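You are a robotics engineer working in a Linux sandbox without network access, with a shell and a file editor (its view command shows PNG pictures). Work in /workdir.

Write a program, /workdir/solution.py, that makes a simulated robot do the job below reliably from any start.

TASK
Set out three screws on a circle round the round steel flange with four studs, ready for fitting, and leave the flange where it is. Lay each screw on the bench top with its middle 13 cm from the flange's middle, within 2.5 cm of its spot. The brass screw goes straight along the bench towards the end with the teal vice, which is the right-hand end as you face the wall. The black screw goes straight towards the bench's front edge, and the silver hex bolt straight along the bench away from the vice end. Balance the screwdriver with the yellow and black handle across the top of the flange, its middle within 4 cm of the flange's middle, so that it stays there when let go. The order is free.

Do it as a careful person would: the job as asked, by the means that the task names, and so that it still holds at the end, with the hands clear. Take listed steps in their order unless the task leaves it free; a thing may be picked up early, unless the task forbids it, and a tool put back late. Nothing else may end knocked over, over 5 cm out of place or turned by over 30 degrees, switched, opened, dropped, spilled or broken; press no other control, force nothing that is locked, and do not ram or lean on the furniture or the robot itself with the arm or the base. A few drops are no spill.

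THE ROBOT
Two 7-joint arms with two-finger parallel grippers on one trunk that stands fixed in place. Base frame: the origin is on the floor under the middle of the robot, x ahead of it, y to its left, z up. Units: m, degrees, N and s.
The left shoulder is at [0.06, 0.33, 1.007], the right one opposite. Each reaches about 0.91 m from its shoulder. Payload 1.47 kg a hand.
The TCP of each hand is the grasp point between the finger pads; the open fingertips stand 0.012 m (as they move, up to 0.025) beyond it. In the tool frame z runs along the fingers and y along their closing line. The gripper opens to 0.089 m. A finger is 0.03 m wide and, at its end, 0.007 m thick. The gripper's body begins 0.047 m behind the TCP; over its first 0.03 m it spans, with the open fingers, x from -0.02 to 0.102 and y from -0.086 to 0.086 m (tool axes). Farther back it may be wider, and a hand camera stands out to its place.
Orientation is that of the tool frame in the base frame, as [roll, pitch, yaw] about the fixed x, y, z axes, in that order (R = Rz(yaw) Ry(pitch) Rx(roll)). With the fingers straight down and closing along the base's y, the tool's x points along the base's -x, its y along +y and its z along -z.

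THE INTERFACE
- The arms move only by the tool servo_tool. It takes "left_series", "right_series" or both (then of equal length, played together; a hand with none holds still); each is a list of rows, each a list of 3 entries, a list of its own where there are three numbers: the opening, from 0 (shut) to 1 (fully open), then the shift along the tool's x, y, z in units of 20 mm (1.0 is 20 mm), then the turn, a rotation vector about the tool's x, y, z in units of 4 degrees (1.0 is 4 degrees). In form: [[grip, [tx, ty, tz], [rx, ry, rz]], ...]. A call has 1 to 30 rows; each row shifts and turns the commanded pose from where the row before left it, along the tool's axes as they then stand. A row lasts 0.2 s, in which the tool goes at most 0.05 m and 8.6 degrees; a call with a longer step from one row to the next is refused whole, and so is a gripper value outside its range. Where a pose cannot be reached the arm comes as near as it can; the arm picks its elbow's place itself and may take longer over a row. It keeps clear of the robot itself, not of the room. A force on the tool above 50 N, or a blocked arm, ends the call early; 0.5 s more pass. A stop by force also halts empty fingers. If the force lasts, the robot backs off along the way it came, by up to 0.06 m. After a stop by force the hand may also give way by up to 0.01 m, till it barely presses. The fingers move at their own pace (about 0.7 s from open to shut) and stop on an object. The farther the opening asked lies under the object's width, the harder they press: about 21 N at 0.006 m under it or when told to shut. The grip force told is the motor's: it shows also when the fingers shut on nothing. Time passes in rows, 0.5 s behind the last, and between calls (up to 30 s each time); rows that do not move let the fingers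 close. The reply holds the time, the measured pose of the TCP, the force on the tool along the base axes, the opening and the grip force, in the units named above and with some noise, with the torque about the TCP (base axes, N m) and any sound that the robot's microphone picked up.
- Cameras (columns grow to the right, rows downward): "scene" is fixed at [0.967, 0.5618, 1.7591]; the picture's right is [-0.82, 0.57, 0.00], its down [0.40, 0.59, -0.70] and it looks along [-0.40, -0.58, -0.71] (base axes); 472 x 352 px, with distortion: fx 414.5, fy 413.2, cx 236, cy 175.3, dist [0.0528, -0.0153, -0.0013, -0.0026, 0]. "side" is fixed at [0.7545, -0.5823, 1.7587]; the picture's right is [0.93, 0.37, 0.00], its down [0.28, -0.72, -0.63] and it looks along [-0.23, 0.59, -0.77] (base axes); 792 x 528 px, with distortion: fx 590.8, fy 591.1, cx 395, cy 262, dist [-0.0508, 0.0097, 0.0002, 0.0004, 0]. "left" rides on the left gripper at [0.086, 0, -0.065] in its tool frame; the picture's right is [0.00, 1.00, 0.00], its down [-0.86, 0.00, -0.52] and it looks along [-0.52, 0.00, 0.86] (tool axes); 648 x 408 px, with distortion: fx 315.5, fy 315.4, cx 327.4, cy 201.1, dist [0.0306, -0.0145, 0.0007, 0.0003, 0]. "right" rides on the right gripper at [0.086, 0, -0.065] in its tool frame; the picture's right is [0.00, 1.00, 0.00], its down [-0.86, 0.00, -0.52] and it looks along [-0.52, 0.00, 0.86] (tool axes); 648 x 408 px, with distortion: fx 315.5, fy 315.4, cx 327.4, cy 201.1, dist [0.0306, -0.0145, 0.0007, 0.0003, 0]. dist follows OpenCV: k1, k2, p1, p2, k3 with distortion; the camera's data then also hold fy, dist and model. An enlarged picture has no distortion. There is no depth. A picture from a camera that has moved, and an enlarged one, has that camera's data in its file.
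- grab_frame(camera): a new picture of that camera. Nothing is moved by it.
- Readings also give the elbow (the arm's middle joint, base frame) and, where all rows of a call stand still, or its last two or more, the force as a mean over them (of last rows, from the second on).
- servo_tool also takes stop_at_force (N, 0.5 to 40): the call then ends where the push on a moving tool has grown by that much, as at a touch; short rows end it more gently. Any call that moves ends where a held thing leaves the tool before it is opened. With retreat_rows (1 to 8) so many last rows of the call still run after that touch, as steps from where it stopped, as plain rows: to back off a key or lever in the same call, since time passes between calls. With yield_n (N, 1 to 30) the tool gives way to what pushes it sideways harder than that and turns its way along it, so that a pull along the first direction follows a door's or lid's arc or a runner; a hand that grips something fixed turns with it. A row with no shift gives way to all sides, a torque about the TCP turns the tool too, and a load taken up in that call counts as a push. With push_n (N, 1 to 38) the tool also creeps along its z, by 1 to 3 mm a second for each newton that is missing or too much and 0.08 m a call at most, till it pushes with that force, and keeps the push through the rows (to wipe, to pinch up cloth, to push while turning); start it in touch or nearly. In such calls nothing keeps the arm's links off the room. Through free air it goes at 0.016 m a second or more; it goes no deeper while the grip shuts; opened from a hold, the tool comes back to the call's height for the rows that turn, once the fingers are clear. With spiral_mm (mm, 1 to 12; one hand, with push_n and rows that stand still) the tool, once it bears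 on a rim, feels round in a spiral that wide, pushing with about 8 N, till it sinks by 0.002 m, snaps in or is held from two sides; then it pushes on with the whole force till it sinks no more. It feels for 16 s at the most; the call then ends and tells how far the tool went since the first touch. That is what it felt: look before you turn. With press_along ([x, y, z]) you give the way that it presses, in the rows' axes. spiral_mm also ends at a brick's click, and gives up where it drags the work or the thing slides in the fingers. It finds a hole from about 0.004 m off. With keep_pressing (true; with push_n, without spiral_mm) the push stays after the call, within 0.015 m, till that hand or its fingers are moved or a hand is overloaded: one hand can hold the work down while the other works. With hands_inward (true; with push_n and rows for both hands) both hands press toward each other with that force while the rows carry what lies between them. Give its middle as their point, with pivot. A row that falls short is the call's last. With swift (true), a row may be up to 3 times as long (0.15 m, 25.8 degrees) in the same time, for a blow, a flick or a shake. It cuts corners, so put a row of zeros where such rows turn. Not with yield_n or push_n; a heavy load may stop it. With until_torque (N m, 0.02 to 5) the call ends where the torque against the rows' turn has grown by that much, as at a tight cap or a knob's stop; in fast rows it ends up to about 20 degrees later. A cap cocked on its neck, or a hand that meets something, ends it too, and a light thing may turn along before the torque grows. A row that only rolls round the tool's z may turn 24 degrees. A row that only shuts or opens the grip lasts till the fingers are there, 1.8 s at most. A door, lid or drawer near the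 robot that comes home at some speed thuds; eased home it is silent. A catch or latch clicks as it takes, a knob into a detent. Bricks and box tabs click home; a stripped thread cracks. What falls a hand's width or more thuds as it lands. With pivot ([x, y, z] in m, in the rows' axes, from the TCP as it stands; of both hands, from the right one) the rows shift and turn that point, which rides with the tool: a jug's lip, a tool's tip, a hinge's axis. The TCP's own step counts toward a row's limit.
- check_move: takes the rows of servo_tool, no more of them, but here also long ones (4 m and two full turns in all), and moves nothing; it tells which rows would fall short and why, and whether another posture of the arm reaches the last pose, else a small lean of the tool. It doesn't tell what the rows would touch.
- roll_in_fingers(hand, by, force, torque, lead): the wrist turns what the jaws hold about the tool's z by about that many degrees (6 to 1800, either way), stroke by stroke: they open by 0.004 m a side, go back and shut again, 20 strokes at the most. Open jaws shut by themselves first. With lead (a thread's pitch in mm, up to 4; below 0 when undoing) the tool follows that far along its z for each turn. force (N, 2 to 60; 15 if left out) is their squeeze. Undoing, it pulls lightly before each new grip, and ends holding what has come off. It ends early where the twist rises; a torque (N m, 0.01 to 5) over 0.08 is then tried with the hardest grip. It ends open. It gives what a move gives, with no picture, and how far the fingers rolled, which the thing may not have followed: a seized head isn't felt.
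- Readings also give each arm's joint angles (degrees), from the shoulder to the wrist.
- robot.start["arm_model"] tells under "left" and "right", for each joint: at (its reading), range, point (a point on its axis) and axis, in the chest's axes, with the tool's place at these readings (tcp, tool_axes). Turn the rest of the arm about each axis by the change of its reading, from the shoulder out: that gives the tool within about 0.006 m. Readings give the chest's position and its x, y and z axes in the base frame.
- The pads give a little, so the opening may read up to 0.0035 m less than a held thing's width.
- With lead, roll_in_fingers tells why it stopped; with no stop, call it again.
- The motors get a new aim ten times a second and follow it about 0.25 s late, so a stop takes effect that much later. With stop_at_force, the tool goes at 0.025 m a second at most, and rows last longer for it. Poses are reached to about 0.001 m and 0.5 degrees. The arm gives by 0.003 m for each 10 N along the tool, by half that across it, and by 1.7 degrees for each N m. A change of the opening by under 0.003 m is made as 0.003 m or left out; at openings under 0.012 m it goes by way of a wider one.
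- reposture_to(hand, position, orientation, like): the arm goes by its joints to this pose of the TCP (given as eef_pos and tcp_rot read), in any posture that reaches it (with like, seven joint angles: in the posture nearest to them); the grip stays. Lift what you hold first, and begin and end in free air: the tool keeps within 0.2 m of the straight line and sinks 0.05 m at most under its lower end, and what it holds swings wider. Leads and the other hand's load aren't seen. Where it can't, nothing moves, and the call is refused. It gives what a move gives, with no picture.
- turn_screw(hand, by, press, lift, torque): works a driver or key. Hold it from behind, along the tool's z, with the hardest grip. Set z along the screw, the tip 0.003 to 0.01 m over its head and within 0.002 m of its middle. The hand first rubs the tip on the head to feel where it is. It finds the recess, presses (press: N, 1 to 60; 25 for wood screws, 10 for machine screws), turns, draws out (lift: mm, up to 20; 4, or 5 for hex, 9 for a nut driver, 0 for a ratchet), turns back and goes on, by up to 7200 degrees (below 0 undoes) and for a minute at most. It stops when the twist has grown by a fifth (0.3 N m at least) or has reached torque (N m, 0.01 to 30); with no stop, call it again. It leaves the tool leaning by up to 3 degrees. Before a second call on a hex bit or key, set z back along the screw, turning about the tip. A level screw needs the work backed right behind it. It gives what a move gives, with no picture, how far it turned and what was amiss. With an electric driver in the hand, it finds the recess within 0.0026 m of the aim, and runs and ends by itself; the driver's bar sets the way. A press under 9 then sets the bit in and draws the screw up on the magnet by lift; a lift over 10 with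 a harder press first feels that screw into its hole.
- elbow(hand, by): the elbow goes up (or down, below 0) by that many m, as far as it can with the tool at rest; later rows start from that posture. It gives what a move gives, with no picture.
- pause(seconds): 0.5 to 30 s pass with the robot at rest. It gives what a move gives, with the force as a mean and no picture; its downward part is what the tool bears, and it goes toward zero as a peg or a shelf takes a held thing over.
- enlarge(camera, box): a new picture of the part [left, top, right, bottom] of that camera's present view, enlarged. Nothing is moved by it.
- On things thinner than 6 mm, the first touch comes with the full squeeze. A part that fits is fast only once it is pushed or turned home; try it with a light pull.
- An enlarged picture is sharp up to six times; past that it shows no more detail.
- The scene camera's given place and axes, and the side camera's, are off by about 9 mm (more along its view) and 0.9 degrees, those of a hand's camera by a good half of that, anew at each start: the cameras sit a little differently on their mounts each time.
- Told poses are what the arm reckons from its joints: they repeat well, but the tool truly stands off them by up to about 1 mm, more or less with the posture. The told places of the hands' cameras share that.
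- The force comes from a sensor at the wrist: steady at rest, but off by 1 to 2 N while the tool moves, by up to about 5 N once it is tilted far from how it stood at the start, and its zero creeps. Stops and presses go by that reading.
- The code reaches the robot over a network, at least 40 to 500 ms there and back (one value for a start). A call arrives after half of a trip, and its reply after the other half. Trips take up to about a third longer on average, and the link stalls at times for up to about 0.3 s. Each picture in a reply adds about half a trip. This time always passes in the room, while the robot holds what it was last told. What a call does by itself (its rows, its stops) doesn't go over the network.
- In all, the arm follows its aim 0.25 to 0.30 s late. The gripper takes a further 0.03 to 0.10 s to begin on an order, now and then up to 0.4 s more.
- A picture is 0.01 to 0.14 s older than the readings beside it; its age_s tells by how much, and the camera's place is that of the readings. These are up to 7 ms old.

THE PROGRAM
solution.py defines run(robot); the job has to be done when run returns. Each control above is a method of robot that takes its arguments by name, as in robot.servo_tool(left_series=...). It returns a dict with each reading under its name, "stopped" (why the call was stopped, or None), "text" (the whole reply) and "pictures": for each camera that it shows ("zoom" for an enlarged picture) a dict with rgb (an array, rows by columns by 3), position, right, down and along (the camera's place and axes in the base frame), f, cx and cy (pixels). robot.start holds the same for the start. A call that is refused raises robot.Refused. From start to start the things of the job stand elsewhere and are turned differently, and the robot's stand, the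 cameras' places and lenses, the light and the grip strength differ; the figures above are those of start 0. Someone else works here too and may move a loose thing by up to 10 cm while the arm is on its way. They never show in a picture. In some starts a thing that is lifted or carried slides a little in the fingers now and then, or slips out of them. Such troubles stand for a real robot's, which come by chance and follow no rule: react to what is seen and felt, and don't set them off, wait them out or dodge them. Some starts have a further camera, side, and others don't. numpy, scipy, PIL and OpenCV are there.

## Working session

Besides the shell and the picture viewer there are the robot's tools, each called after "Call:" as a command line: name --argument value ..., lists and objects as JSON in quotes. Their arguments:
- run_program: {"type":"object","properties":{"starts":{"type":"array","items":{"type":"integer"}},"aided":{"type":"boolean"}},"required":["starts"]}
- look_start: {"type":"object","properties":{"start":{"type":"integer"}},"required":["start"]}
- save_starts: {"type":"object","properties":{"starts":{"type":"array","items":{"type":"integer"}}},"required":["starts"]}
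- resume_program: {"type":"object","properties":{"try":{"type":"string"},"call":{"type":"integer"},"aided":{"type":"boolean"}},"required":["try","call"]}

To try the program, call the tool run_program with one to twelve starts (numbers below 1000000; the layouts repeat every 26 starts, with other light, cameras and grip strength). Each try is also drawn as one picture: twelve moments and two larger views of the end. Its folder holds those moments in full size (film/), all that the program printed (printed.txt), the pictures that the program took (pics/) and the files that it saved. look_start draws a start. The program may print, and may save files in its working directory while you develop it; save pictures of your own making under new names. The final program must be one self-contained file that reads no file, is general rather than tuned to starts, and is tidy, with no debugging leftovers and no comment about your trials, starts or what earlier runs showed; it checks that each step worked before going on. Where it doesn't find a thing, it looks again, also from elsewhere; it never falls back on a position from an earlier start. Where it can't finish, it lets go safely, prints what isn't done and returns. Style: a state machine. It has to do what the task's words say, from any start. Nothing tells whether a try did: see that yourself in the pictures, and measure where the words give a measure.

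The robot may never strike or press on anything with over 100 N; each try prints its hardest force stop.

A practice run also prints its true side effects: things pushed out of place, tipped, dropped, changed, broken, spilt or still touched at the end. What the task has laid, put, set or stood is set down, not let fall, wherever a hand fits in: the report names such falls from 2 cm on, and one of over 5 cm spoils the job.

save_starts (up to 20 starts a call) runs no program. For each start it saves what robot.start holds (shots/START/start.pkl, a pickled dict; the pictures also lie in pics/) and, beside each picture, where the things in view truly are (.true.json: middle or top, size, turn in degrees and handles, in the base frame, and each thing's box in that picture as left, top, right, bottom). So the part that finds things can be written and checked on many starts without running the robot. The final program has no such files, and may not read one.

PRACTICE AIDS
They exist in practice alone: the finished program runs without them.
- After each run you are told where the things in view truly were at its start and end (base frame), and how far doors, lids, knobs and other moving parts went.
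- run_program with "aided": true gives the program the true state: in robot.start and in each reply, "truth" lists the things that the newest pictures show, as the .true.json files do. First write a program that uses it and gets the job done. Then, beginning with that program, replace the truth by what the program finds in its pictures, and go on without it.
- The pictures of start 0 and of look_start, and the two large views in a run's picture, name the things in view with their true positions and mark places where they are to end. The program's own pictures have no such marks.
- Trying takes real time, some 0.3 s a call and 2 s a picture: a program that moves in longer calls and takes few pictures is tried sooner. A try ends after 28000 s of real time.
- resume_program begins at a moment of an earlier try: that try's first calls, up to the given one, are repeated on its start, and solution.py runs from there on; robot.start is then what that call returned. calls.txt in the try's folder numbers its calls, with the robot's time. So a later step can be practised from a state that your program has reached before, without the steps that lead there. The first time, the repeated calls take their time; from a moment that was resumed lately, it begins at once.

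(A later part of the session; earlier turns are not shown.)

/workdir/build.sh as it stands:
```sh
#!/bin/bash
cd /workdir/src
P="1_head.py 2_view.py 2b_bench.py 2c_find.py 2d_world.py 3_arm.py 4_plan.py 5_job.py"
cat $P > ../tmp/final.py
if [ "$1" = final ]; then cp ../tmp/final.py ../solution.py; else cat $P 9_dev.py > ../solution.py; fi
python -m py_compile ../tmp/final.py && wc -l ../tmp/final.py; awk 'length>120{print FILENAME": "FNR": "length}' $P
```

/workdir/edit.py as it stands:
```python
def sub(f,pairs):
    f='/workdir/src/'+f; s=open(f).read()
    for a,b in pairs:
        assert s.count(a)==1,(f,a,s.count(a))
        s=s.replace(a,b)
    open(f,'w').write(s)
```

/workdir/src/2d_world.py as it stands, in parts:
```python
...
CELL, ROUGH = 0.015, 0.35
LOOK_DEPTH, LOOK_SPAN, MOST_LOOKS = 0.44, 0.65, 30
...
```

```bash
cd /workdir; cat src/2d_world.py src/3_arm.py src/4_plan.py
```

```text
# ---------------------------------------------------------------- Knowing

CELL, ROUGH = 0.015, 0.35
LOOK_DEPTH, LOOK_SPAN, MOST_LOOKS = 0.44, 0.65, 30


class World:
    """What the pictures have shown of the bench and the things on it."""

    def __init__(self, bench):
        self.bench = bench
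        self.flange = None
        self.things = {}
        self.cells = bench.point(*np.meshgrid(np.arange(-WORK_SPAN, WORK_SPAN, CELL), np.arange(0.0, WORK_DEPTH, CELL)))
        # How rough each cell looked where nothing known lay: the least in any picture, and in the latest.
        self.roughness, self.latest_roughness = np.full((2, *self.cells.shape[:2]), np.inf)

    def take_in(self, view):
        """Learns from a picture; returns the names of what was found in it."""
        bench = self.bench
        centre, reach = view.footprint(bench.z)
        low, high = Sheet(view, bench, centre, reach, 0.006, 0.002), Sheet(view, bench, centre, reach, 0.02, 0.003)
        flange, sure = find_flange(high, bench)
        if sure or flange.score > (self.flange.score if self.flange else LEAST_FLANGE_HINT):
            self.flange = flange
        placed = {name: place for name, place in self.things.items() if self.slack(name) > 0.0}
        found = find_things(low, high, bench, self.flange, placed)
        shown = {name for name, place in self.things.items() if shows_whole(view, name, place, bench, self.flange)}
        found = {name: place for name, place in found.items() if self.is_credible(name, place, shown, found)}
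        for name in shown - set(found):
            self.things[name].score = 0.0
        for name, place in found.items():
            if name != DRIVER and name in self.things:
                place.angle = self.things[name].angle + wrap(place.angle - self.things[name].angle, 180.0)
            self.things[name] = place
        self.note_roughness(low)
        return {*found, FLANGE} if sure else {*found}

    def is_credible(self, name, place, shown, found):
        """Whether a match outdoes any earlier sighting that speaks against it: that of the same thing
        outside the picture, or that of another thing at the same place."""
        middle = lifted(place.xy[None], 0.015)
        there = {other for other, known in self.things.items() if gaps(discs(other, known), middle)[0] < 0.0}
        against = (there - set(found)) | ({name} & set(self.things) - shown)
        return name in there or all(place.score > self.things[other].score for other in against)

    def note_roughness(self, sheet):
        roughness = sheet.roughness(self.cells)
        known = self.obstacles(*(name for name, place in self.things.items() if not place.score))
        covered = gaps(known, lifted(self.cells.reshape(-1, 2), 0.025)) < 0.0
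        roughness[covered.reshape(roughness.shape)] = 0.0
        self.roughness = np.minimum(self.roughness, roughness)
        self.latest_roughness = np.where(np.isfinite(roughness), roughness, self.latest_roughness)

    def spot(self, name):
        return self.flange.xy + CIRCLE * unit(self.bench.angle + SPOT_TURN[name])

    def support(self, name, place):
        """The height of what a thing lies on."""
        return self.bench.z + FLANGE_THICK * on_flange(name, place, self.flange)

    def slack(self, name):
        """How much farther from its goal a thing could lie and still be right."""
        if name not in self.things or self.flange is None:
            return -np.inf
        place = self.things[name]
        if name != DRIVER:
            return SPOT_TOLERANCE - length(place.xy - self.spot(name))
        middle, handle = (length(place.at(along) - self.flange.xy) for along in (0.0, KINDS[name].holds[0].at))
        return min(DRIVER_TOLERANCE - middle, FLANGE_RADIUS - handle)

    def obstacles(self, *but):
        """Discs for the flange and all things but some, with their heights in a fourth column."""
        parts = [[[*self.flange.xy, FLANGE_RADIUS, STUD_TOP]] if self.flange else np.zeros((0, 4))]
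        for other, place in self.things.items():
            if other not in but:
                parts.append(lifted(discs(other, place), self.support(other, place) - self.bench.z + KINDS[other].top))
        return np.concatenate(parts)

    def open_space(self, own, unseen_is_open):
        """The least gap from some discs to anything on the bench that is no part of the job."""
        bare = (self.roughness < ROUGH) | (np.isinf(self.roughness) & unseen_is_open)
        space = np.minimum(cv2.distanceTransform(bare.astype(np.uint8), cv2.DIST_L2, 3) * CELL, 1.0)
        cells = np.stack([self.bench.along(own[:, :2]) + WORK_SPAN, self.bench.depth(own[:, :2])], -1) / CELL
        cells = np.clip(cells, 0.0, np.array(space.shape[::-1]) - 1.0)
        return np.min(pick(space, cells[None])[0] - own[:, 2])

    def lookouts(self, name):
        """Yields points to look at for a thing, with distances: round where it was last, and then
        wherever the most is unexplained or unseen."""
        bench, last = self.bench, self.flange if name == FLANGE else self.things.get(name)
        if last:
            middle = last.xy if name == FLANGE else last.at(KINDS[name].holds[0].at)
            for deeper, scale in ((0.0, 1.0), (0.08, 1.1), (-0.08, 1.0), (0.0, 0.75)):
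                depth = np.clip(bench.depth(middle) + deeper, 0.0, LOOK_DEPTH)
                yield bench.point(bench.along(middle), depth), scale * OVERVIEW
        within = (np.abs(bench.along(self.cells)) < LOOK_SPAN) & (bench.depth(self.cells) < LOOK_DEPTH)
        visits = np.zeros(within.shape)
        for _ in range(MOST_LOOKS):
            unknown = np.where(np.isinf(self.latest_roughness), 1.0, 0.1 + 20.0 * (self.latest_roughness > ROUGH))
            worth = within * smooth(within * unknown * 0.2 ** visits, 0.04 / CELL)
            best = np.unravel_index(np.argmax(worth), worth.shape)
            # A place that is visited again is seen from farther off, then from nearer.
            yield self.cells[best], OVERVIEW * (1.0, 1.25, 0.75)[int(visits[best]) % 3]
            visits += length(self.cells - self.cells[best]) < 0.12


# ---------------------------------------------------------------- Moving

TOUCH, FIRM_TOUCH = 3.0, 8.0  # N


@dataclass
class Pose:
    tcp: np.ndarray
    heading: float
    tilt: float
    roll: float = 0.0

    @property
    def angles(self):
        return np.array([self.heading, self.tilt, self.roll])

    def raised(self, by):
        """Higher by so much, with a thing below still midway between the fingers."""
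        down = finger_direction(self.heading, 0.0, self.roll)
        return Pose(self.tcp + by * down / down[2], *self.angles)

    def backed_up_to(self, z):
        """Drawn back along the fingers till the TCP is at least that high."""
        fingers = finger_direction(*self.angles)
        return Pose(self.tcp + max(0.0, z - self.tcp[2]) * fingers / fingers[2], *self.angles)


class Arm:
    """One arm, moved through poses by the servo's relative rows."""

    def __init__(self, robot, name):
        self.robot, self.name = robot, name
        model = robot.start["arm_model"][name]
        self.shoulder = np.add(robot.start["chest position"], model["point"][0])
        self.side = np.sign(self.shoulder[1])
        self.twist_sign = np.sign(model["axis"][6][2])
        self.camera = Camera(robot, name)
        self.grip = FULL_OPENING
        self.read(robot.start)

    def read(self, reply):
        tcp = np.array(reply[self.name + "_eef_pos"])
        self.axes = Rotation.from_euler("xyz", reply[self.name + "_tcp_rot"], degrees=True).as_matrix()
        self.opening = reply[self.name + "_opening"]
        # The last joint cannot wrap round, so its reading tells which way the hand has been wound.
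        wound = self.outward(tcp) + self.twist_sign * reply[self.name + "_joint angles"][6]
        heading = wound + wrap(bearing(self.axes[:, 1]) + 90.0 - wound)
        tilt = np.degrees(np.arctan2(self.axes[2, 0], -self.axes[2, 2]))
        self.pose = Pose(tcp, heading, tilt, -np.degrees(np.arcsin(self.axes[2, 1])))

    def outward(self, tcp):
        return bearing(tcp - self.shoulder)

    def winding(self, pose):
        """A pose's heading, counted so that the hand is wound less than half a turn from facing outward."""
        return self.outward(pose.tcp) + wrap(pose.heading - self.outward(pose.tcp))

    def strain(self, tcp, heading, tilt, roll=0.0):
        """How awkward poses are for this arm: near zero when easy, infinite when out of reach."""
        fingers = finger_direction(heading, tilt, roll)
        wrist = tcp - WRIST_BACK * fingers - self.shoulder
        axial = np.sum(wrist * fingers, -1)
        span = np.hypot(axial, length(wrist - axial[..., None] * fingers) - WRIST_SIDE)
        room = np.minimum(length(wrist[..., :2]), length((tcp - self.shoulder)[..., :2]))
        twist = np.abs(wrap(heading - self.outward(tcp)))
        across = np.maximum(0.0, -self.side * tcp[..., 1])
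        cost = (np.maximum(0.0, span - 0.58) / 0.03) ** 2 + (np.maximum(0.0, 0.24 - room) / 0.05) ** 2 \
            + (twist / 90.0) ** 2 + (across / 0.2) ** 2
        return np.where((span > ARM_SPAN) | (room < 0.14) | (twist > 145.0) | (across > 0.3), np.inf, cost)

    def rows(self, poses, step, turn):
        """Rows along straight lines through the poses, bowed outward where a line nears the shoulder."""
        rows, start, tcp, axes = [], self.pose, self.pose.tcp, self.axes
        for end in poses:
            end = replace(end, heading=self.winding(end))
            keep_off = min(0.3, *(length((p.tcp - self.shoulder)[:2]) for p in (start, end)))
            swing = length(end.angles - start.angles)
            count = max(1, int(np.ceil(max(length(end.tcp - start.tcp) / step, swing / turn))))
            for part in np.arange(1, count + 1) / count:
                point = start.tcp + part * (end.tcp - start.tcp)
                radial = (point - self.shoulder)[:2]
                point[:2] += radial * max(0.0, keep_off / length(radial) - 1.0)
                turned = tool_axes(*(start.angles + part * (end.angles - start.angles)))
                spin = Rotation.from_matrix(axes.T @ turned).as_rotvec()
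                pieces = int(max(length(point - tcp) / step, np.degrees(length(spin)) / turn) / 1.2) + 1
                for _ in range(pieces):
                    shift = axes.T @ (point - tcp) / pieces
                    rows.append([min(1.0, self.grip / FULL_OPENING), (shift / 0.02).tolist(),
                                 (np.degrees(spin) / pieces / 4.0).tolist()])
                    axes = axes @ Rotation.from_rotvec(spin / pieces).as_matrix()
                tcp = point
            start = end
        return rows

    def play(self, rows, **options):
        """Plays rows; returns why they were stopped, or None."""
        for first in range(0, len(rows), 30):
            try:
                reply = self.robot.servo_tool(**{self.name + "_series": rows[first:first + 30]}, **options)
            except self.robot.Refused:
                return "refused"
            self.read(reply)
            if reply["stopped"]:
                return reply["stopped"]
        return None

    def move(self, *poses, step=0.04, turn=7.0):
        """Moves through the poses; tells whether the hand got to the last one."""
        stopped = self.play(self.rows(poses, step, turn))
        return not stopped and self.is_at(poses[-1])

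    def is_at(self, pose):
        turned = Rotation.from_matrix(self.axes.T @ tool_axes(*pose.angles)).magnitude()
        return length(self.pose.tcp - pose.tcp) < 0.006 and np.degrees(turned) < 3.0

    def feel_down(self, pose, force=TOUCH):
        """Creeps down to the pose; tells whether the hand met something on the way."""
        return self.play(self.rows([pose], 0.002, 2.0), stop_at_force=force) is not None

        self.grip = opening
        self.play([[min(1.0, opening / FULL_OPENING), [0, 0, 0], [0, 0, 0]]] * 2)

    def can_follow(self, *poses):
        rows = self.rows(poses, 0.3, 45.0)
        try:
            return "fall short" not in self.robot.check_move(**{self.name + "_series": rows})["text"]
        except self.robot.Refused:
            return False

    def route(self, pose, safe):
        """The poses that lead to a pose without passing lower than the safe height."""
        if length(pose.tcp - self.pose.tcp) < 0.05 and abs(wrap(pose.heading - self.pose.heading)) < 30.0:
            return [pose]
        via = [self.pose.backed_up_to(safe)] if self.pose.tcp[2] < safe else []
        return via + ([pose.backed_up_to(safe)] if pose.tcp[2] < safe else []) + [pose]

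    def post(self, ahead, outward):
        """A high pose in front of the shoulder, with the camera looking straight down."""
        return Pose(self.shoulder + [ahead, self.side * outward, 0.21], 0.0, CAMERA_LEAN)

    def viewpoint(self, point, distance):
        """The cost and pose of the easiest view of a point, which then shows just clear of the fingers."""
        views = []
        for tilt in np.arange(1.0, 70.0, 5.0):
            heading = self.outward(point)
            sight = finger_direction(heading, tilt - CAMERA_LEAN + 9.0)
            tcp = point - distance * sight - tool_axes(heading, tilt) @ CAMERA_AT
            cost = self.strain(tcp, heading, tilt) + ((tilt - 22.0) / 15.0) ** 2
            views.append((float(cost), Pose(tcp, heading, tilt)))
        return min(views, key=lambda view: view[0])


# ---------------------------------------------------------------- Planning

@dataclass
class Transfer:
    """One pick and one set-down. The hand faces along the thing's axis (0) or against it (180)."""
    name: str
    hold: Hold
    arm: Arm
    facing: float
    tilt: float
    roll: float
    target: Place
    final: bool

    def pose(self, place, support):
        """The pose of the hand that holds the thing as it lies at a place."""
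        angles = place.angle + self.facing, self.tilt, self.roll
        return Pose(holding_tcp(self.hold, place, support, *angles), *angles)

    def held_place(self):
        """The place over which the hand has the thing now."""
        angle = self.arm.pose.heading - self.facing
        return Place((self.arm.pose.tcp - self.pose(Place(np.zeros(2), angle), 0.0).tcp)[:2], angle)


def footprint(name, hold, place):
    """Discs for a thing and the fingers that let go of it."""
    return np.concatenate([discs(name, place), finger_discs(hold, place, hold.width + RELEASE)])


def crowding(gap, wanted):
    """The cost of a gap that is less than wanted."""
    return 4.0 * (max(0.0, wanted - gap) / wanted) ** 2


class Planner:
    """Chooses the hand, its tilt and, where no single hold serves both ends, a stop on the bench."""

    def __init__(self, arms, world):
        self.arms, self.world = arms, world

    def hold_costs(self, hold, place):
        """The cost of taking a hold on a thing at a place, indexed by hand, facing, tilt and roll."""
        heading, tilt, roll = np.meshgrid([place.angle, place.angle + 180.0], TILTS, ROLLS, indexing="ij")
        tcp = holding_tcp(hold, place, self.world.bench.z + CLEAR, heading, tilt, roll)
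        lean = ((tilt - 15.0) / 30.0) ** 2 + 3.0 * (roll / hold.easy_roll) ** 2 + (roll != 0.0)
        return np.array([arm.strain(tcp, heading, tilt, roll) + lean for arm in self.arms])

    def goals(self, name):
        """The ways in which a thing may finally lie, each with a cost."""
        world = self.world
        if name == DRIVER:
            # It has to pass between the studs.
            turns = [(world.flange.angle + quarter + skew, (skew / 4.0) ** 2)
                     for quarter in (0.0, 90.0, 180.0, 270.0) for skew in (-4.0, 0.0, 4.0)]
            return [(Place(world.flange.xy + DRIVER_LEAD * unit(angle), angle), cost) for angle, cost in turns]
        goals, obstacles = [], world.obstacles(name)
        for turn in range(0, 360, 10):
            place = Place(world.spot(name), world.bench.angle + turn)
            own = footprint(name, KINDS[name].holds[0], place)
            gap = gaps(own, obstacles).min()
            if gap > 0.004:
                goals.append((place, crowding(gap, 0.03) + crowding(world.open_space(own, True), 0.05)))
        return goals

    def stops(self, name):
        """Free places on the bench where a thing can be put down to be taken afresh, each with a cost."""
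        world, bench = self.world, self.world.bench
        spots = [[*world.spot(other), 0.03, 0.0] for other in SPOT_TURN if other != name]
        obstacles, stops = np.concatenate([world.obstacles(name), spots]), []
        here, there = bench.along(world.things[name].xy), bench.along(world.flange.xy)
        for along in np.arange(min(here, there) - 0.25, max(here, there) + 0.25, 0.05):
            for depth in (0.10, 0.14, 0.18, 0.23, 0.28, 0.34):
                for turn in range(0, 360, 30):
                    place = Place(bench.point(along, depth), bench.angle + turn)
                    own = footprint(name, KINDS[name].holds[0], place)
                    gap, edge = gaps(own, obstacles).min(), bench.depth(own[:, :2]).min()
                    if gap > 0.012 and edge > 0.03 and (space := world.open_space(own, False)) > 0.005:
                        stops.append((place, crowding(min(gap, space), 0.05) + crowding(edge, 0.09)))
        return stops

    def options(self, name, hold, targets, final):
        """Transfers from where a thing lies to the targets, each with its cost."""
        picks = self.hold_costs(hold, self.world.things[name])
        options = []
        for place, extra in targets:
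            costs = picks + self.hold_costs(hold, place) + extra
            for hand, facing in np.ndindex(costs.shape[:2]):
                tilt, roll = np.unravel_index(np.argmin(costs[hand, facing]), costs.shape[2:])
                if np.isfinite(costs[hand, facing, tilt, roll]):
                    angles = 180.0 * facing, TILTS[tilt], ROLLS[roll]
                    transfer = Transfer(name, hold, self.arms[hand], *angles, place, final)
                    options.append((costs[hand, facing, tilt, roll], transfer))
        return options

    def ranked(self, options):
        """The best few transfers, with those that pass close to clutter put back."""
        best = sorted(options, key=lambda option: option[0])[:40]
        best.sort(key=lambda option: option[0] + crowding(self.world.open_space(self.sweep(option[1]), True), 0.02))
        return [transfer for _, transfer in best]

    def transfers(self, name, stop_cost):
        """The transfers that bring a thing to its goal or a step nearer, best first."""
        goals, (hold, *spares) = self.goals(name), KINDS[name].holds
        options = self.options(name, hold, goals, True)
        if goals and min((cost for cost, _ in options), default=np.inf) > stop_cost:
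            ending = np.min([self.hold_costs(hold, place) + cost for place, cost in goals], axis=0)
            stops = [(place, cost + stop_cost + np.min(self.hold_costs(hold, place) + ending))
                     for place, cost in self.stops(name)]
            options += self.options(name, hold, stops, False)
            for spare in spares:
                options += [(cost + 4.0, transfer) for cost, transfer in self.options(name, spare, stops, False)]
        return self.ranked(options)

    def asides(self, name):
        """Transfers that only move a thing out of the way, best first."""
        return self.ranked(self.options(name, KINDS[name].holds[0], self.stops(name), False))

    def blocker(self, name):
        """The thing, if any, that leaves no room to take a thing or to lay it at its goal."""
        world, hold = self.world, KINDS[name].holds[0]
        others = {other: discs(other, place) for other, place in world.things.items() if other != name}
        if not self.goals(name):
            return min(others, key=lambda other: length(others[other][:, :2] - world.spot(name)).min(), default=None)
        fingers = finger_discs(hold, world.things[name], hold.openings[-1])
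        return next((other for other in others if gaps(fingers, others[other]).min() < -0.002), None)

    def sweep(self, transfer):
        """Discs for all that a carried thing and the fingers pass over."""
        start, end, hold = self.world.things[transfer.name], transfer.target, transfer.hold
        turn = np.diff([transfer.arm.winding(transfer.pose(place, 0.0)) for place in (start, end)])[0]
        parts = []
        for part in np.linspace(0.0, 1.0, 25):
            angle, grip = start.angle + part * turn, (1.0 - part) * start.at(hold.at) + part * end.at(hold.at)
            parts.append(footprint(transfer.name, hold, Place(grip - hold.at * unit(angle), angle)))
        return np.concatenate(parts)

    def carry_height(self, transfer):
        """How high over the bench a thing is carried: just clear of what lies on its way."""
        obstacles = self.world.obstacles(transfer.name)
        return 0.012 + obstacles[gaps(self.sweep(transfer), obstacles) < 0.015, 3].max(initial=0.004)
```

```bash
cd /workdir; cat src/5_job.py src/9_dev.py; cat rep.sh
```

```text
# ---------------------------------------------------------------- The job

# Posts, as distances ahead of a shoulder and outward from it: those for each look at the bench, and
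# the one where an idle hand waits.
PARK = (0.32, 0.16)
SURVEYS = (((0.5, -0.08), PARK), ((0.5, 0.15), (0.38, -0.15), PARK))
MOST_TRIES = 12


class Job:
    """The state machine: each state is a method that returns the next one."""

    def __init__(self, robot):
        self.arms = [Arm(robot, "left"), Arm(robot, "right")]
        self.world = self.planner = self.transfer = None
        self.surveys, self.pictures = list(SURVEYS), []
        self.doubted, self.sought, self.lookouts = {FLANGE, *KINDS}, None, None
        self.tries, self.stops = Counter(), Counter()
        self.accepted, self.given_up, self.missed = set(), set(), {}
        self.planned_from = self.carry_height = None
        self.bench_felt = self.returning = self.reviewed = False

    def run(self):
        state = self.survey
        while state:
            state = state()

    # Steps that the states share.

    def park(self, arm):
        post = arm.post(*PARK)
        if not arm.is_at(post):
            arm.grip = FULL_OPENING
            arm.move(*arm.route(post, self.world.bench.z + TRAVEL))

    def make_way_for(self, arm):
        for other in self.arms:
            if other is not arm:
                self.park(other)

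    def travel(self, arm, pose):
        self.make_way_for(arm)
        arm.grip = FULL_OPENING
        return arm.move(*arm.route(pose, self.world.bench.z + TRAVEL))

    def look(self, arm):
        """Learns from a new picture; returns the names of what was found in it."""
        if arm.opening < FULL_OPENING - 0.001:
            arm.set_grip(FULL_OPENING)
        return self.world.take_in(arm.camera.view(arm.camera.take()))

    def hover(self, transfer):
        """The pose just over a thing from which the hand's camera sees it whole."""
        name, place = transfer.name, self.world.things[transfer.name]
        grip = replace(transfer, hold=KINDS[name].holds[0]).pose(place, self.world.support(name, place))
        return grip.raised(CLEAR).backed_up_to(grip.tcp[2] + HOVER)

    def reachable(self, transfer):
        world, arm = self.world, transfer.arm
        self.make_way_for(arm)
        start, end = (transfer.pose(place, world.bench.z) for place in (world.things[transfer.name], transfer.target))
        there = arm.route(self.hover(transfer), world.bench.z + TRAVEL)
        return arm.can_follow(*there, start, start.raised(CLEAR), end.raised(CLEAR), end)

    def holding(self):
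        least, most = self.transfer.hold.reads
        return least < self.transfer.arm.opening < most

    def is_done(self, name):
        """Whether a thing lies well within its tolerance; once accepted it is allowed a little more."""
        if self.world.slack(name) > (0.006 if name in self.accepted else 0.012):
            self.accepted.add(name)
            return True
        self.accepted.discard(name)
        return False

    # The states that find things.

    def survey(self):
        """Takes pictures straight down from high posts, before anything is known of the bench."""
        posts = self.surveys.pop(0)
        for arm in self.arms:
            for post in posts:
                arm.move(arm.post(*post))
                self.pictures.append((arm.camera, arm.camera.take()))
        return self.find_bench

    def find_bench(self):
        views = [camera.view(picture) for camera, picture in self.pictures]
        z, agreement = bench_height(views)
        bench, edge = front_edge(views, z)
        if agreement < LEAST_AGREEMENT or edge < LEAST_EDGE:
            return self.survey if self.surveys else self.finish
        self.world = World(bench)
        self.planner = Planner(self.arms, self.world)
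        for view in views:
            self.doubted -= self.world.take_in(view) - {FLANGE}
        return self.inspect

    def inspect(self):
        """Starts a look for the next thing whose place is in doubt."""
        self.sought = next((name for name in (FLANGE, *KINDS) if name in self.doubted), None)
        if self.sought is None:
            return self.choose
        self.lookouts = self.world.lookouts(self.sought)
        return self.search

    def search(self):
        """Looks from one place after another until the sought thing shows."""
        world = self.world
        xy, distance = next(self.lookouts, (None, None))
        if xy is None:
            self.doubted.remove(self.sought)
            world.things.pop(self.sought, None)
            if self.sought == FLANGE:
                world.flange = None
            return self.inspect if world.flange else self.finish
        views = [(*arm.viewpoint(lifted(xy, world.bench.z), distance), arm) for arm in self.arms]
        cost, pose, arm = min(views, key=lambda view: view[0] + view[2].is_at(view[2].post(*PARK)))
        if np.isfinite(cost):
            self.travel(arm, pose)
            self.doubted -= self.look(arm)
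        return self.search if self.sought in self.doubted else self.inspect

    # The states that move things.

    def choose(self):
        """Plans the next transfer: the screws first, so that the screwdriver is not in their way."""
        for name in KINDS:
            if name not in self.world.things or name in self.given_up or self.is_done(name):
                continue
            blocker = self.planner.blocker(name)
            options = self.planner.asides(blocker) if blocker else []
            options += self.planner.transfers(name, 4.0 * (1 + self.stops[name]))
            self.transfer = next(filter(self.reachable, options), None) if self.tries[name] < MOST_TRIES else None
            if self.transfer:
                self.tries[name] += 1
                return self.approach
            self.given_up.add(name)
        return self.finish if self.reviewed else self.review

    def approach(self):
        transfer = self.transfer
        self.planned_from = self.world.things[transfer.name]
        return self.aim if self.travel(transfer.arm, self.hover(transfer)) else self.choose

    def aim(self):
        """Looks from just above the thing, and goes on once two sightings in a row agree."""
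        world, name = self.world, self.transfer.name
        for _ in range(4):
            before = world.things[name]
            if name not in self.look(self.transfer.arm):
                # If a look from elsewhere has just shown it here again, it is only hard to see from so near.
                if name in self.missed and before.is_near(self.missed.pop(name), 0.008, 10.0):
                    return self.grasp
                self.missed[name] = before
                self.doubted.add(name)
                return self.inspect
            if not world.things[name].is_near(self.planned_from, 0.02, 15.0):
                return self.choose
            if world.things[name].is_near(before, 0.004, 5.0):
                return self.grasp
        return self.choose

    def grasp(self):
        """Straddles the thing, feels for what it lies on and shuts the fingers just above that."""
        transfer, world = self.transfer, self.world
        arm, hold, place = transfer.arm, transfer.hold, world.things[transfer.name]
        obstacles, support = world.obstacles(transfer.name), world.support(transfer.name, place)
        roomy = (width for width in hold.openings if gaps(finger_discs(hold, place, width), obstacles).min() > 0.004)
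        # A rolled hand's lower finger touches early, so it goes down in two stages, the second narrower.
        stages = [next(roomy, hold.openings[-1])] + ([hold.width + 0.005] if transfer.roll else [])
        grip = transfer.pose(place, support)
        self.reviewed = self.returning = False
        arm.grip = stages[0]
        if not arm.move(grip.raised(CLEAR)):
            return self.withdraw
        for opening in stages:
            arm.set_grip(opening)
            touched = arm.feel_down(grip.raised(-0.02))
            felt = arm.pose.tcp[2] - tip_depth(opening, transfer.tilt, transfer.roll)
            if self.bench_felt:
                # At the bench's edge a finger sinks lower before it touches, or misses altogether.
                felt = max(felt, support - 0.002)
            if felt - support > (0.005 if self.bench_felt else 0.014) or not (touched or self.bench_felt):
                return self.withdraw
        arm.move(arm.pose.raised(max(hold.tip_gap, transfer.pose(place, felt).tcp[2] - arm.pose.tcp[2])))
        arm.set_grip(0.0)
        if not self.holding():
            return self.let_go
        world.bench.z, self.bench_felt = world.bench.z + felt - support, True
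        self.carry_height = self.planner.carry_height(transfer)
        return self.carry

    def carry(self):
        arm = self.transfer.arm
        over = self.transfer.pose(self.transfer.target, self.world.bench.z + self.carry_height)
        lift = arm.pose.raised(over.tcp[2] - arm.pose.tcp[2])
        arrived = arm.move(lift, step=0.012) and arm.move(over, step=0.025, turn=5.0)
        if not self.holding():
            return self.withdraw
        return self.set_down if arrived or self.returning else self.turn_back

    def set_down(self):
        """Lowers the thing until it rests. One that touches early may have slid down in the fingers, or
        met something; it is eased down more firmly, and the next look tells how it lies."""
        transfer = self.transfer
        place = transfer.held_place()
        rest = transfer.pose(place, self.world.support(transfer.name, place))
        for force in (TOUCH, FIRM_TOUCH):
            transfer.arm.feel_down(rest.raised(-0.022), force)
            if not self.holding():
                return self.withdraw
            if transfer.arm.pose.tcp[2] < rest.tcp[2] + 0.005:
                break
        self.stops[transfer.name] += not transfer.final
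        return self.let_go

    def turn_back(self):
        """Takes the thing back to where it lay."""
        self.transfer = replace(self.transfer, target=self.world.things[self.transfer.name], final=False)
        self.returning = True
        return self.carry

    def let_go(self):
        arm = self.transfer.arm
        arm.set_grip(max(arm.opening, self.transfer.hold.width / 2) + RELEASE)
        return self.withdraw

    def withdraw(self):
        """Lifts the empty hand. The thing should lie under it, but only a look will tell."""
        transfer = self.transfer
        self.world.things[transfer.name] = transfer.held_place()
        self.doubted |= {FLANGE, transfer.name}
        transfer.arm.move(transfer.arm.pose.raised(CLEAR), step=0.015)
        return self.inspect

    # The states that end the job.

    def review(self):
        """Has everything looked at once more, since any of it may have been disturbed."""
        self.doubted, self.reviewed = {FLANGE, *KINDS}, True
        return self.inspect

    def finish(self):
        if self.world is None:
            print("Not done: the bench was not found.")
            return None
        for arm in self.arms:
            self.park(arm)
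        if self.world.flange is None:
            print("Not done: the flange was not found.")
            return None
        for name in KINDS:
            if name not in self.world.things:
                print(f"Not done: the {name} was not found.")
            elif self.world.slack(name) < 0.0:
                print(f"Not done: the {name} is not in its place.")
        return None


def run(robot):
    Job(robot).run()

# ---- development only
import pickle as _pk, builtins as _b, time as _time
_F=open('log.txt','w')
def _log(*a): _b.print(*a,file=_F,flush=True)
def print(*a): _b.print(*a); _log(*a)
class _Spy:
    def __init__(s,r): s._r=r; s.start=r.start; s.Refused=r.Refused; s.log=[]; s.truth={}; s.last=r.start; s.low=9; s.n=0; s.note(r.start,'start')
    def note(s,r,what):
        for t in r.get('truth',[]):
            if 'centre' not in t: continue
            o=s.truth.get(t['name'])
            if o and (np.linalg.norm(np.subtract(o['centre'],t['centre']))>0.004 or abs(wrap(o.get('yaw',0)-t.get('yaw',0)))>4):
                _log('      truth',r.get('t',''),what[:5],t['name'][-11:],o['centre'],'->',t['centre'],t.get('yaw'),t.get('tilt'))
            s.truth[t['name']]=t
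    def __getattr__(s,k):
        f=getattr(s._r,k)
        def g(**a):
            try: r=f(**a)
            except s.Refused as x: _log('      REFUSED',k,x); raise
            s.n+=1
            if 't' in r:
                s.last=r; s.low=min(s.low,r['left_elbow'][2],r['right_elbow'][2])
            if r.get('stopped') and 'as much as was asked' not in r['stopped']: _log('      STOPPED',r['stopped'])
            if k=='check_move' and 'short' in r['text']: _log('      check:',r['text'][:200])
            if k=='servo_tool':
                extra=[l for l in r['text'].split('\n') if not l.startswith(('t:','left_','right_','chest','left joints','right joints','stopped in'))]
                if extra: _log('      text:',extra)
            s.note(r,k)
            if r.get('pictures'):
                c=list(r['pictures'])[0]; p=dict(r['pictures'][c]); p['rgb']=cv2.imencode('.png',p['rgb'])[1]
                s.log.append(dict(n=s.n,cam=c,pic=p,truth=r.get('truth'),known=dict(s.truth),state=_STATE[0],
                    read={k:v for k,v in s.last.items() if k.startswith(('left_','right_'))}))
            return r
        return g
_STATE=['']; _WB=[0]
def _trace(name):
    f=getattr(Job,name)
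    def g(self):
        _STATE[0]=name; t=self.transfer; extra=''
        if name=='approach': extra=f"{t.name} {t.arm.name} at {t.hold.at} facing {t.facing} tilt {t.tilt} roll {t.roll} -> {t.target.xy.round(3)} {t.target.angle:.0f} final {t.final}"
        if name in ('set_down','carry'): extra=f"open {t.arm.opening} h {self.carry_height:.3f} z {self.world.bench.z:.4f}"
        if name in ('let_go','withdraw','turn_back'):
            p=t.held_place(); extra=f"open {t.arm.opening} dz {t.arm.pose.tcp[2]-t.pose(p,self.world.support(t.name,p)).tcp[2]:.4f} at {p.xy.round(3)}"
        if name=='search': extra=f"{self.sought}"
        if name=='finish' and self.world: extra=str({n:round(float(self.world.slack(n)),4) for n in KINDS})+f" tries {dict(self.tries)}"
        if name not in('inspect','choose'): _log(f"[{_SPY[0].last['t']:.0f}s #{_SPY[0].n}] {name} {extra}")
        r=f(self)
        if self.world: _WB[0]=self.world.bench.angle
        if name=='find_bench': _log('   ',self.world and self.world.bench,[(a.camera.offset.round(4),round(a.camera.match,2)) for a in self.arms])
        return r
    setattr(Job,name,g)
for _n in ('survey','find_bench','search','inspect','choose','approach','aim','grasp','carry','set_down','turn_back','let_go','withdraw','review','finish'): _trace(_n)
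_take=World.take_in
def _take_in(self,view):
    t0=_time.process_time(); f=_take(self,view)
    T={n:t for k,t in _SPY[0].truth.items() for n in (FLANGE,*KINDS) if n in k}
    for n in f:
        p=self.flange if n==FLANGE else self.things[n]
        if n in T and (length(p.xy-T[n]['centre'][:2])>0.012 or abs(wrap(p.angle-T[n]['yaw'],{FLANGE:90,DRIVER:360}.get(n,180)))>10): _log('      WRONG',_STATE[0],n,p.xy.round(3),round(wrap(p.angle)),round(p.score,2),T[n]['centre'],T[n]['yaw'])
    _log(f'    saw #{_SPY[0].n} from {view.position.round(2)} {_time.process_time()-t0:.1f}s',' | '.join(f"{n[:3]} {p.xy[0]:.3f} {p.xy[1]:.3f} {wrap(p.angle):.0f} ({p.score:.2f})" for n in (FLANGE,*KINDS) if n in f for p in [self.flange if n==FLANGE else self.things[n]]))
    return f
World.take_in=_take_in
_SPY=[None]; _run=run
def run(robot):
    _SPY[0]=_Spy(robot)
    try: _run(_SPY[0])
    finally:
        _log('lowest elbow',_SPY[0].low)
        T={n:t for k,t in _SPY[0].truth.items() for n in (FLANGE,*KINDS) if n in k}
        if len(T)==5:
            f=np.array(T[FLANGE]['centre'][:2]); a=round((_WB[0] or 0)/45)*45
            _log('RESULT',' '.join(f"{n[:3]} {1000*length(T[n]['centre'][:2]-f-(CIRCLE*unit(a+SPOT_TURN[n]) if n in SPOT_TURN else 0)):.0f}" for n in KINDS),'z',T[DRIVER]['centre'][2])
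        _pk.dump(_SPY[0].log,open('log.pkl','wb'))
#!/bin/bash
for d in $(ls -dv /workdir/runs/$1); do echo "== $(basename $d): $(grep -a finish $d/log.txt | sed 's/ screw//g; s/hex //g; s/screwdriver/drv/g; s/{[^}]*} tries//' | tr -d "'") searches $(grep -ac '] search' $d/log.txt) $(grep -a RESULT $d/log.txt)"; grep -aE "WRONG|STOPPED|REFUSED|Not done|turn_back|check:|text:" $d/log.txt | cut -c1-${2:-150}; done
```

```bash
cd /workdir; python - <<'E'
from edit import sub
sub('2d_world.py' if False else 'src/2d_world.py',[])
E
cat edit.py
```

```text
def sub(f,pairs):
    f='/workdir/src/'+f; s=open(f).read()
    for a,b in pairs:
        assert s.count(a)==1,(f,a,s.count(a))
        s=s.replace(a,b)
    open(f,'w').write(s)Traceback (most recent call last):
  File "<stdin>", line 2, in <module>
  File "/workdir/edit.py", line 2, in sub
    f='/workdir/src/'+f; s=open(f).read()
                           ~~~~^^^
FileNotFoundError: [Errno 2] No such file or directory: '/workdir/src/src/2d_world.py'
```

```bash
cd /workdir; python - <<'E'
from edit import sub
sub('2d_world.py',[
("CELL, ROUGH = 0.015, 0.35\nLOOK_DEPTH, LOOK_SPAN, MOST_LOOKS = 0.44, 0.65, 30","CELL, FAINT, ROUGH = 0.015, 0.28, 0.42\nLOOK_DEPTH, LOOK_SPAN, MOST_LOOKS = 0.44, 0.6, 30"),
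("""            unknown = np.where(np.isinf(self.latest_roughness), 1.0, 0.1 + 20.0 * (self.latest_roughness > ROUGH))
""","""            unexplained = np.interp(self.latest_roughness, [FAINT, ROUGH], [0.1, 20.0])
            unknown = np.where(np.isinf(self.latest_roughness), 1.0, unexplained)
"""),
("seen from farther off, then from nearer.","seen from nearer, then from farther off."),
("(1.0, 1.25, 0.75)[int","(1.0, 0.7, 1.25)[int"),
])
E
./build.sh; cd tmp; cat full.py | head -60
```

```text
1231 ../tmp/final.py
from common import *
import multiprocessing as mp
import common; common.LEAST_MATCH=0.42
def job(run):
    out=[]; last=None
    for e in entries(run):
        if last is not None and length(e['view'].position-last)<0.002: continue
        last=e['view'].position
        w=World(e['bench']); T=e['T']
        if e['state']!='survey' and FLANGE in T: w.flange=replace(T[FLANGE],score=1.0)
        if e['state']!='survey' and FLANGE in T:
            for n in SPOT_TURN:
                if n in T and length(T[n].xy-w.spot(n))<0.02: w.things[n]=Place(T[n].xy,T[n].angle)
        f=w.take_in(e['view']); got={n:(w.flange if n==FLANGE else w.things[n]) for n in f}
        fl,sure=find_flange(sheets(e)[1],e['bench'])
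        if not sure: out.append(dict(name='hint',id=e['id'],score=fl.score,ok=FLANGE in T and length(fl.xy-T[FLANGE].xy)<0.02,known=FLANGE in T))
        for n in (FLANGE,*KINDS):
            t=T.get(n); p=got.get(n); vis=False
            if t is not None:
                if n==FLANGE: vis=e['view'].shows(lifted(t.xy+0.078*unit(np.arange(0,360,10.))[None],0.956)).all()
                else:
                    a,b,wd=PATTERNS[n].frame; vis=all(shows_whole(e['view'],n,Place(t.xy+0.004*unit(k),t.angle+fl),e['bench'],T.get(FLANGE)) for k in (0,90,180,270) for fl in ((0,) if n==DRIVER else (0,180)))
            ok=p is not None and t is not None and length(p.xy-t.xy)<0.02 and abs(wrap(p.angle-t.angle,{FLANGE:90,DRIVER:360}.get(n,180)))<15
            out.append(dict(id=e['id'],state=e['state'],name=n,vis=vis,ok=ok,score=p.score if p else 0,err=length(p.xy-t.xy) if ok else None,aerr=abs(wrap(p.angle-t.angle,90)) if ok else None,p=p and (p.xy,p.angle),h=e['view'].position[2]-0.94))
    return out
if __name__=='__main__':
    with mp.Pool(2) as P: R=sum(P.map(job,run_names(sys.argv[1]),1),[])
    pickle.dump(R,open('/workdir/tmp/full.pkl','wb'))
    for n in (FLANGE,*KINDS):
        r=[x for x in R if x['name']==n]; tr=sorted([x for x in r if x['vis']],key=lambda x:x['score']*x['ok']); fa=sorted([x for x in r if x['score'] and not x['ok']],key=lambda x:-x['score'])
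        aim=[x for x in r if x['ok'] and x['state']=='aim' and x['h']<0.24]
        print(f"== {n}: visible {len(tr)} pct",np.percentile([x['score']*x['ok'] for x in tr],[1,5,25,50,95]).round(2),'err',(1000*np.percentile([x['err'] for x in r if x['ok']],[50,95,100])).round(1),'aim err',(1000*np.percentile([x['err'] for x in aim] or [0],[50,95,100])).round(1))
        print('   low :',' '.join(f"{x['id']}{x['state'][0]}={x['score']*x['ok']:.2f}" for x in tr[:10]))
        print(f'   false({len(fa)}):',' '.join(f"{x['id']}{x['state'][0]}={x['score']:.2f}" for x in fa[:10]))
    h=[x for x in R if x['name']=='hint']; print('hints true',np.percentile([x['score'] for x in h if x['ok']],[5,25,50,75,95]).round(2),'false',[(x['id'],round(x['score'],2)) for x in sorted([x for x in h if not x['ok'] and x['known']],key=lambda x:-x['score'])[:6]])
```

Call:
run_program --starts '[96,97,77,92,87,102,85,78]' --aided true

```text
start 96: the program ran to its end; ended at 172 s after 91 calls; force stops 0; side effects: none; picture: runs/010_start96/film.png
truly, at the start (base frame, m): eighty millimetre brass screw middle [0.573, -0.313, 0.947], turned 180.0 degrees; window workbench top [0.8, 0.2, 0.94], turned 180.0 degrees; eighty millimetre black screw middle [0.56, -0.241, 0.947], turned 180.0 degrees; sixty millimetre hex bolt middle [0.53, 0.153, 0.948], turned 180.0 degrees; flat screwdriver middle [0.559, 0.319, 0.955], turned 13.0 degrees; blank flange middle [0.68, 0.046, 0.955], turned 180.0 degrees; vice handle middle [0.471, -0.97, 0.988], turned to 1920.0 degrees (shut 0.0, open 4800.0); vice jaw middle [0.547, -0.97, 1.024], slid to 0.032 (shut 0.0, open 0.08)
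truly, at the end (base frame, m): eighty millimetre brass screw middle [0.679, -0.083, 0.946], turned -160.0 degrees; window workbench top [0.8, 0.2, 0.94], turned 180.0 degrees; eighty millimetre black screw middle [0.552, 0.048, 0.947], turned -130.0 degrees; sixty millimetre hex bolt middle [0.683, 0.179, 0.948], turned 170.0 degrees; flat screwdriver middle [0.699, 0.046, 0.971], turned 1.0 degrees; blank flange middle [0.68, 0.046, 0.955], turned 180.0 degrees
truly, parts that move: vice handle turns from 0 (shut) to 4800 (open) degrees: 1920 at the start, 1920 to 1920 on the way, 1920 at the end; vice jaw slides from 0 (shut) to 80 (open) mm: 32 at the start, 32 to 32 on the way, 32 at the end

start 97: the program ran to its end; ended at 161 s after 83 calls; force stops 0; side effects: none; picture: runs/010_start97/film.png
truly, at the start (base frame, m): eighty millimetre brass screw middle [0.587, 0.163, 0.947], turned -135.0 degrees; window workbench top [0.354, 0.707, 0.94], turned -135.0 degrees; eighty millimetre black screw middle [0.504, 0.257, 0.947], turned -135.0 degrees; sixty millimetre hex bolt middle [0.16, 0.583, 0.948], turned -135.0 degrees; flat screwdriver middle [0.363, 0.745, 0.955], turned -106.0 degrees; blank flange middle [0.549, 0.504, 0.955], turned -135.0 degrees
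truly, at the end (base frame, m): eighty millimetre brass screw middle [0.643, 0.407, 0.946], turned -165.0 degrees; window workbench top [0.354, 0.707, 0.94], turned -135.0 degrees; eighty millimetre black screw middle [0.457, 0.406, 0.946], turned 175.0 degrees; sixty millimetre hex bolt middle [0.457, 0.593, 0.948], turned -145.0 degrees; flat screwdriver middle [0.544, 0.494, 0.971], turned -134.0 degrees; blank flange middle [0.549, 0.504, 0.955], turned -135.0 degrees

start 77: the program ran to its end; ended at 152 s after 77 calls; force stops 0; side effects: none; picture: runs/010_start77/film.png
truly, at the start (base frame, m): eighty millimetre brass screw middle [0.522, -0.313, 0.947], turned 180.0 degrees; window workbench top [0.75, 0.25, 0.94], turned -180.0 degrees; eighty millimetre black screw middle [0.501, -0.132, 0.947], turned 180.0 degrees; sixty millimetre hex bolt middle [0.484, 0.201, 0.948], turned -180.0 degrees; flat screwdriver middle [0.494, 0.623, 0.955], turned 82.0 degrees; blank flange middle [0.674, 0.092, 0.955], turned 180.0 degrees
truly, at the end (base frame, m): eighty millimetre brass screw middle [0.675, -0.034, 0.946], turned -151.0 degrees; window workbench top [0.75, 0.25, 0.94], turned -180.0 degrees; eighty millimetre black screw middle [0.54, 0.097, 0.946], turned -130.0 degrees; sixty millimetre hex bolt middle [0.67, 0.224, 0.948], turned 169.0 degrees; flat screwdriver middle [0.691, 0.092, 0.971], turned 1.0 degrees; blank flange middle [0.674, 0.092, 0.955], turned -180.0 degrees

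start 92: the program ran to its end; ended at 223 s after 115 calls; force stops 0; side effects: none; picture: runs/010_start92/film.png
truly, at the start (base frame, m): eighty millimetre brass screw middle [0.251, -0.61, 0.947], turned 135.0 degrees; window workbench top [0.707, -0.424, 0.94], turned 135.0 degrees; eighty millimetre black screw middle [0.289, -0.514, 0.947], turned 135.0 degrees; sixty millimetre hex bolt middle [0.527, -0.292, 0.948], turned 135.0 degrees; flat screwdriver middle [0.824, -0.129, 0.955], turned -87.0 degrees; blank flange middle [0.488, -0.584, 0.955], turned 135.0 degrees
truly, at the end (base frame, m): eighty millimetre brass screw middle [0.398, -0.68, 0.946], turned 137.0 degrees; window workbench top [0.707, -0.424, 0.94], turned 135.0 degrees; eighty millimetre black screw middle [0.398, -0.497, 0.946], turned -173.0 degrees; sixty millimetre hex bolt middle [0.581, -0.491, 0.948], turned 166.0 degrees; flat screwdriver middle [0.478, -0.572, 0.971], turned 136.0 degrees; blank flange middle [0.488, -0.584, 0.955], turned 135.0 degrees; tape measure middle [0.421, -0.852, 0.978], turned 135.0 degrees
truly, parts that move: rivet box lid turns from 0 (shut) to 100 (open) degrees: -0 at the start, -0 to -0 on the way, -0 at the end

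start 87: the program ran to its end; ended at 155 s after 77 calls; force stops 0; side effects: none; picture: runs/010_start87/film.png
truly, at the start (base frame, m): eighty millimetre brass screw middle [0.59, -0.456, 0.947], turned 180.0 degrees; window workbench top [0.8, 0.2, 0.94], turned 180.0 degrees; eighty millimetre black screw middle [0.578, -0.229, 0.947], turned 180.0 degrees; sixty millimetre hex bolt middle [0.574, 0.053, 0.948], turned 180.0 degrees; flat screwdriver middle [0.544, 0.193, 0.955], turned 147.0 degrees; blank flange middle [0.814, 0.023, 0.955], turned 180.0 degrees
truly, at the end (base frame, m): eighty millimetre brass screw middle [0.814, -0.106, 0.946], turned -159.0 degrees; window workbench top [0.8, 0.2, 0.94], turned 180.0 degrees; eighty millimetre black screw middle [0.687, 0.019, 0.946], turned -129.0 degrees; sixty millimetre hex bolt middle [0.818, 0.151, 0.948], turned 170.0 degrees; flat screwdriver middle [0.8, 0.024, 0.971], turned -179.0 degrees; blank flange middle [0.814, 0.023, 0.955], turned 180.0 degrees

start 102: the program ran to its end; ended at 168 s after 78 calls; force stops 0; side effects: none; picture: runs/010_start102/film.png
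truly, at the start (base frame, m): eighty millimetre brass screw middle [0.522, -0.194, 0.947], turned -180.0 degrees; window workbench top [0.75, 0.25, 0.94], turned -180.0 degrees; eighty millimetre black screw middle [0.491, -0.164, 0.947], turned 180.0 degrees; sixty millimetre hex bolt middle [0.486, 0.151, 0.948], turned -180.0 degrees; flat screwdriver middle [0.632, 0.595, 0.955], turned 139.0 degrees; blank flange middle [0.663, -0.012, 0.955], turned 180.0 degrees
truly, at the end (base frame, m): eighty millimetre brass screw middle [0.666, -0.145, 0.946], turned -160.0 degrees; window workbench top [0.75, 0.25, 0.94], turned -180.0 degrees; eighty millimetre black screw middle [0.537, -0.013, 0.946], turned -130.0 degrees; sixty millimetre hex bolt middle [0.664, 0.12, 0.948], turned 160.0 degrees; flat screwdriver middle [0.653, -0.011, 0.971], turned 180.0 degrees; blank flange middle [0.663, -0.012, 0.955], turned -180.0 degrees

start 85: the program ran to its end; ended at 160 s after 81 calls; force stops 0; side effects: none; picture: runs/010_start85/film.png
truly, at the start (base frame, m): eighty millimetre brass screw middle [0.547, 0.183, 0.947], turned -135.0 degrees; window workbench top [0.318, 0.742, 0.94], turned -135.0 degrees; eighty millimetre black screw middle [0.41, 0.32, 0.947], turned -135.0 degrees; sixty millimetre hex bolt middle [0.106, 0.587, 0.948], turned -135.0 degrees; flat screwdriver middle [0.248, 0.855, 0.955], turned 115.0 degrees; blank flange middle [0.317, 0.53, 0.955], turned -135.0 degrees
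truly, at the end (base frame, m): eighty millimetre brass screw middle [0.41, 0.441, 0.946], turned -165.0 degrees; window workbench top [0.318, 0.742, 0.94], turned -135.0 degrees; eighty millimetre black screw middle [0.226, 0.441, 0.946], turned 175.0 degrees; sixty millimetre hex bolt middle [0.226, 0.622, 0.948], turned -115.0 degrees; flat screwdriver middle [0.329, 0.542, 0.971], turned 47.0 degrees; blank flange middle [0.317, 0.53, 0.955], turned -135.0 degrees
truly, parts that move: vice handle turns from 0 (shut) to 4800 (open) degrees: 1920 at the start, 1920 to 1920 on the way, 1920 at the end

start 78: the program ran to its end; ended at 185 s after 78 calls; force stops 0; side effects: none; picture: runs/010_start78/film.png
truly, at the start (base frame, m): eighty millimetre brass screw middle [0.563, -0.318, 0.947], turned 180.0 degrees; window workbench top [0.8, 0.2, 0.94], turned 180.0 degrees; eighty millimetre black screw middle [0.544, -0.228, 0.947], turned 180.0 degrees; sixty millimetre hex bolt middle [0.538, 0.065, 0.948], turned 180.0 degrees; flat screwdriver middle [0.512, 0.286, 0.955], turned 91.0 degrees; blank flange middle [0.858, 0.046, 0.955], turned 180.0 degrees
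truly, at the end (base frame, m): eighty millimetre brass screw middle [0.858, -0.08, 0.946], turned -161.0 degrees; window workbench top [0.8, 0.2, 0.94], turned 180.0 degrees; eighty millimetre black screw middle [0.728, 0.048, 0.947], turned -130.0 degrees; sixty millimetre hex bolt middle [0.858, 0.177, 0.948], turned 170.0 degrees; flat screwdriver middle [0.872, 0.046, 0.971], turned 1.0 degrees; blank flange middle [0.858, 0.046, 0.955], turned 180.0 degrees
```

```bash
cd /workdir; ./rep.sh '010_*'
```

```text
== 010_start77: [147s #76] finish  {brass: 1, black: 1, bolt: 1, drv: 1} searches 6 RESULT bra 4 bla 6 hex 4 scr 17 z 0.971
== 010_start78: [180s #77] finish  {brass: 1, black: 1, bolt: 1, drv: 1} searches 6 RESULT bra 4 bla 2 hex 1 scr 14 z 0.971
== 010_start85: [157s #80] finish  {brass: 1, black: 1, bolt: 1, drv: 1} searches 9 RESULT bra 3 bla 3 hex 1 scr 17 z 0.971
== 010_start87: [151s #76] finish  {brass: 1, black: 1, bolt: 1, drv: 1} searches 6 RESULT bra 1 bla 5 hex 4 scr 14 z 0.971
== 010_start92: [220s #114] finish  {brass: 1, black: 1, bolt: 1, drv: 3} searches 13 RESULT bra 5 bla 5 hex 2 scr 16 z 0.971
      STOPPED stopped in row 7 (right hand): the held thing left the tool; the commanded pose is now the measured one
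== 010_start96: [168s #90] finish  {brass: 1, black: 1, bolt: 1, drv: 2} searches 8 RESULT bra 1 bla 3 hex 4 scr 19 z 0.971
      STOPPED stopped in row 4 (left hand): the held thing left the tool; the commanded pose is now the measured one
== 010_start97: [158s #82] finish  {brass: 1, black: 1, bolt: 1, drv: 1} searches 10 RESULT bra 5 bla 6 hex 3 scr 11 z 0.971
== 010_start102: [164s #77] finish  {brass: 1, black: 1, bolt: 1, drv: 1} searches 7 RESULT bra 4 bla 4 hex 2 scr 10 z 0.971
```

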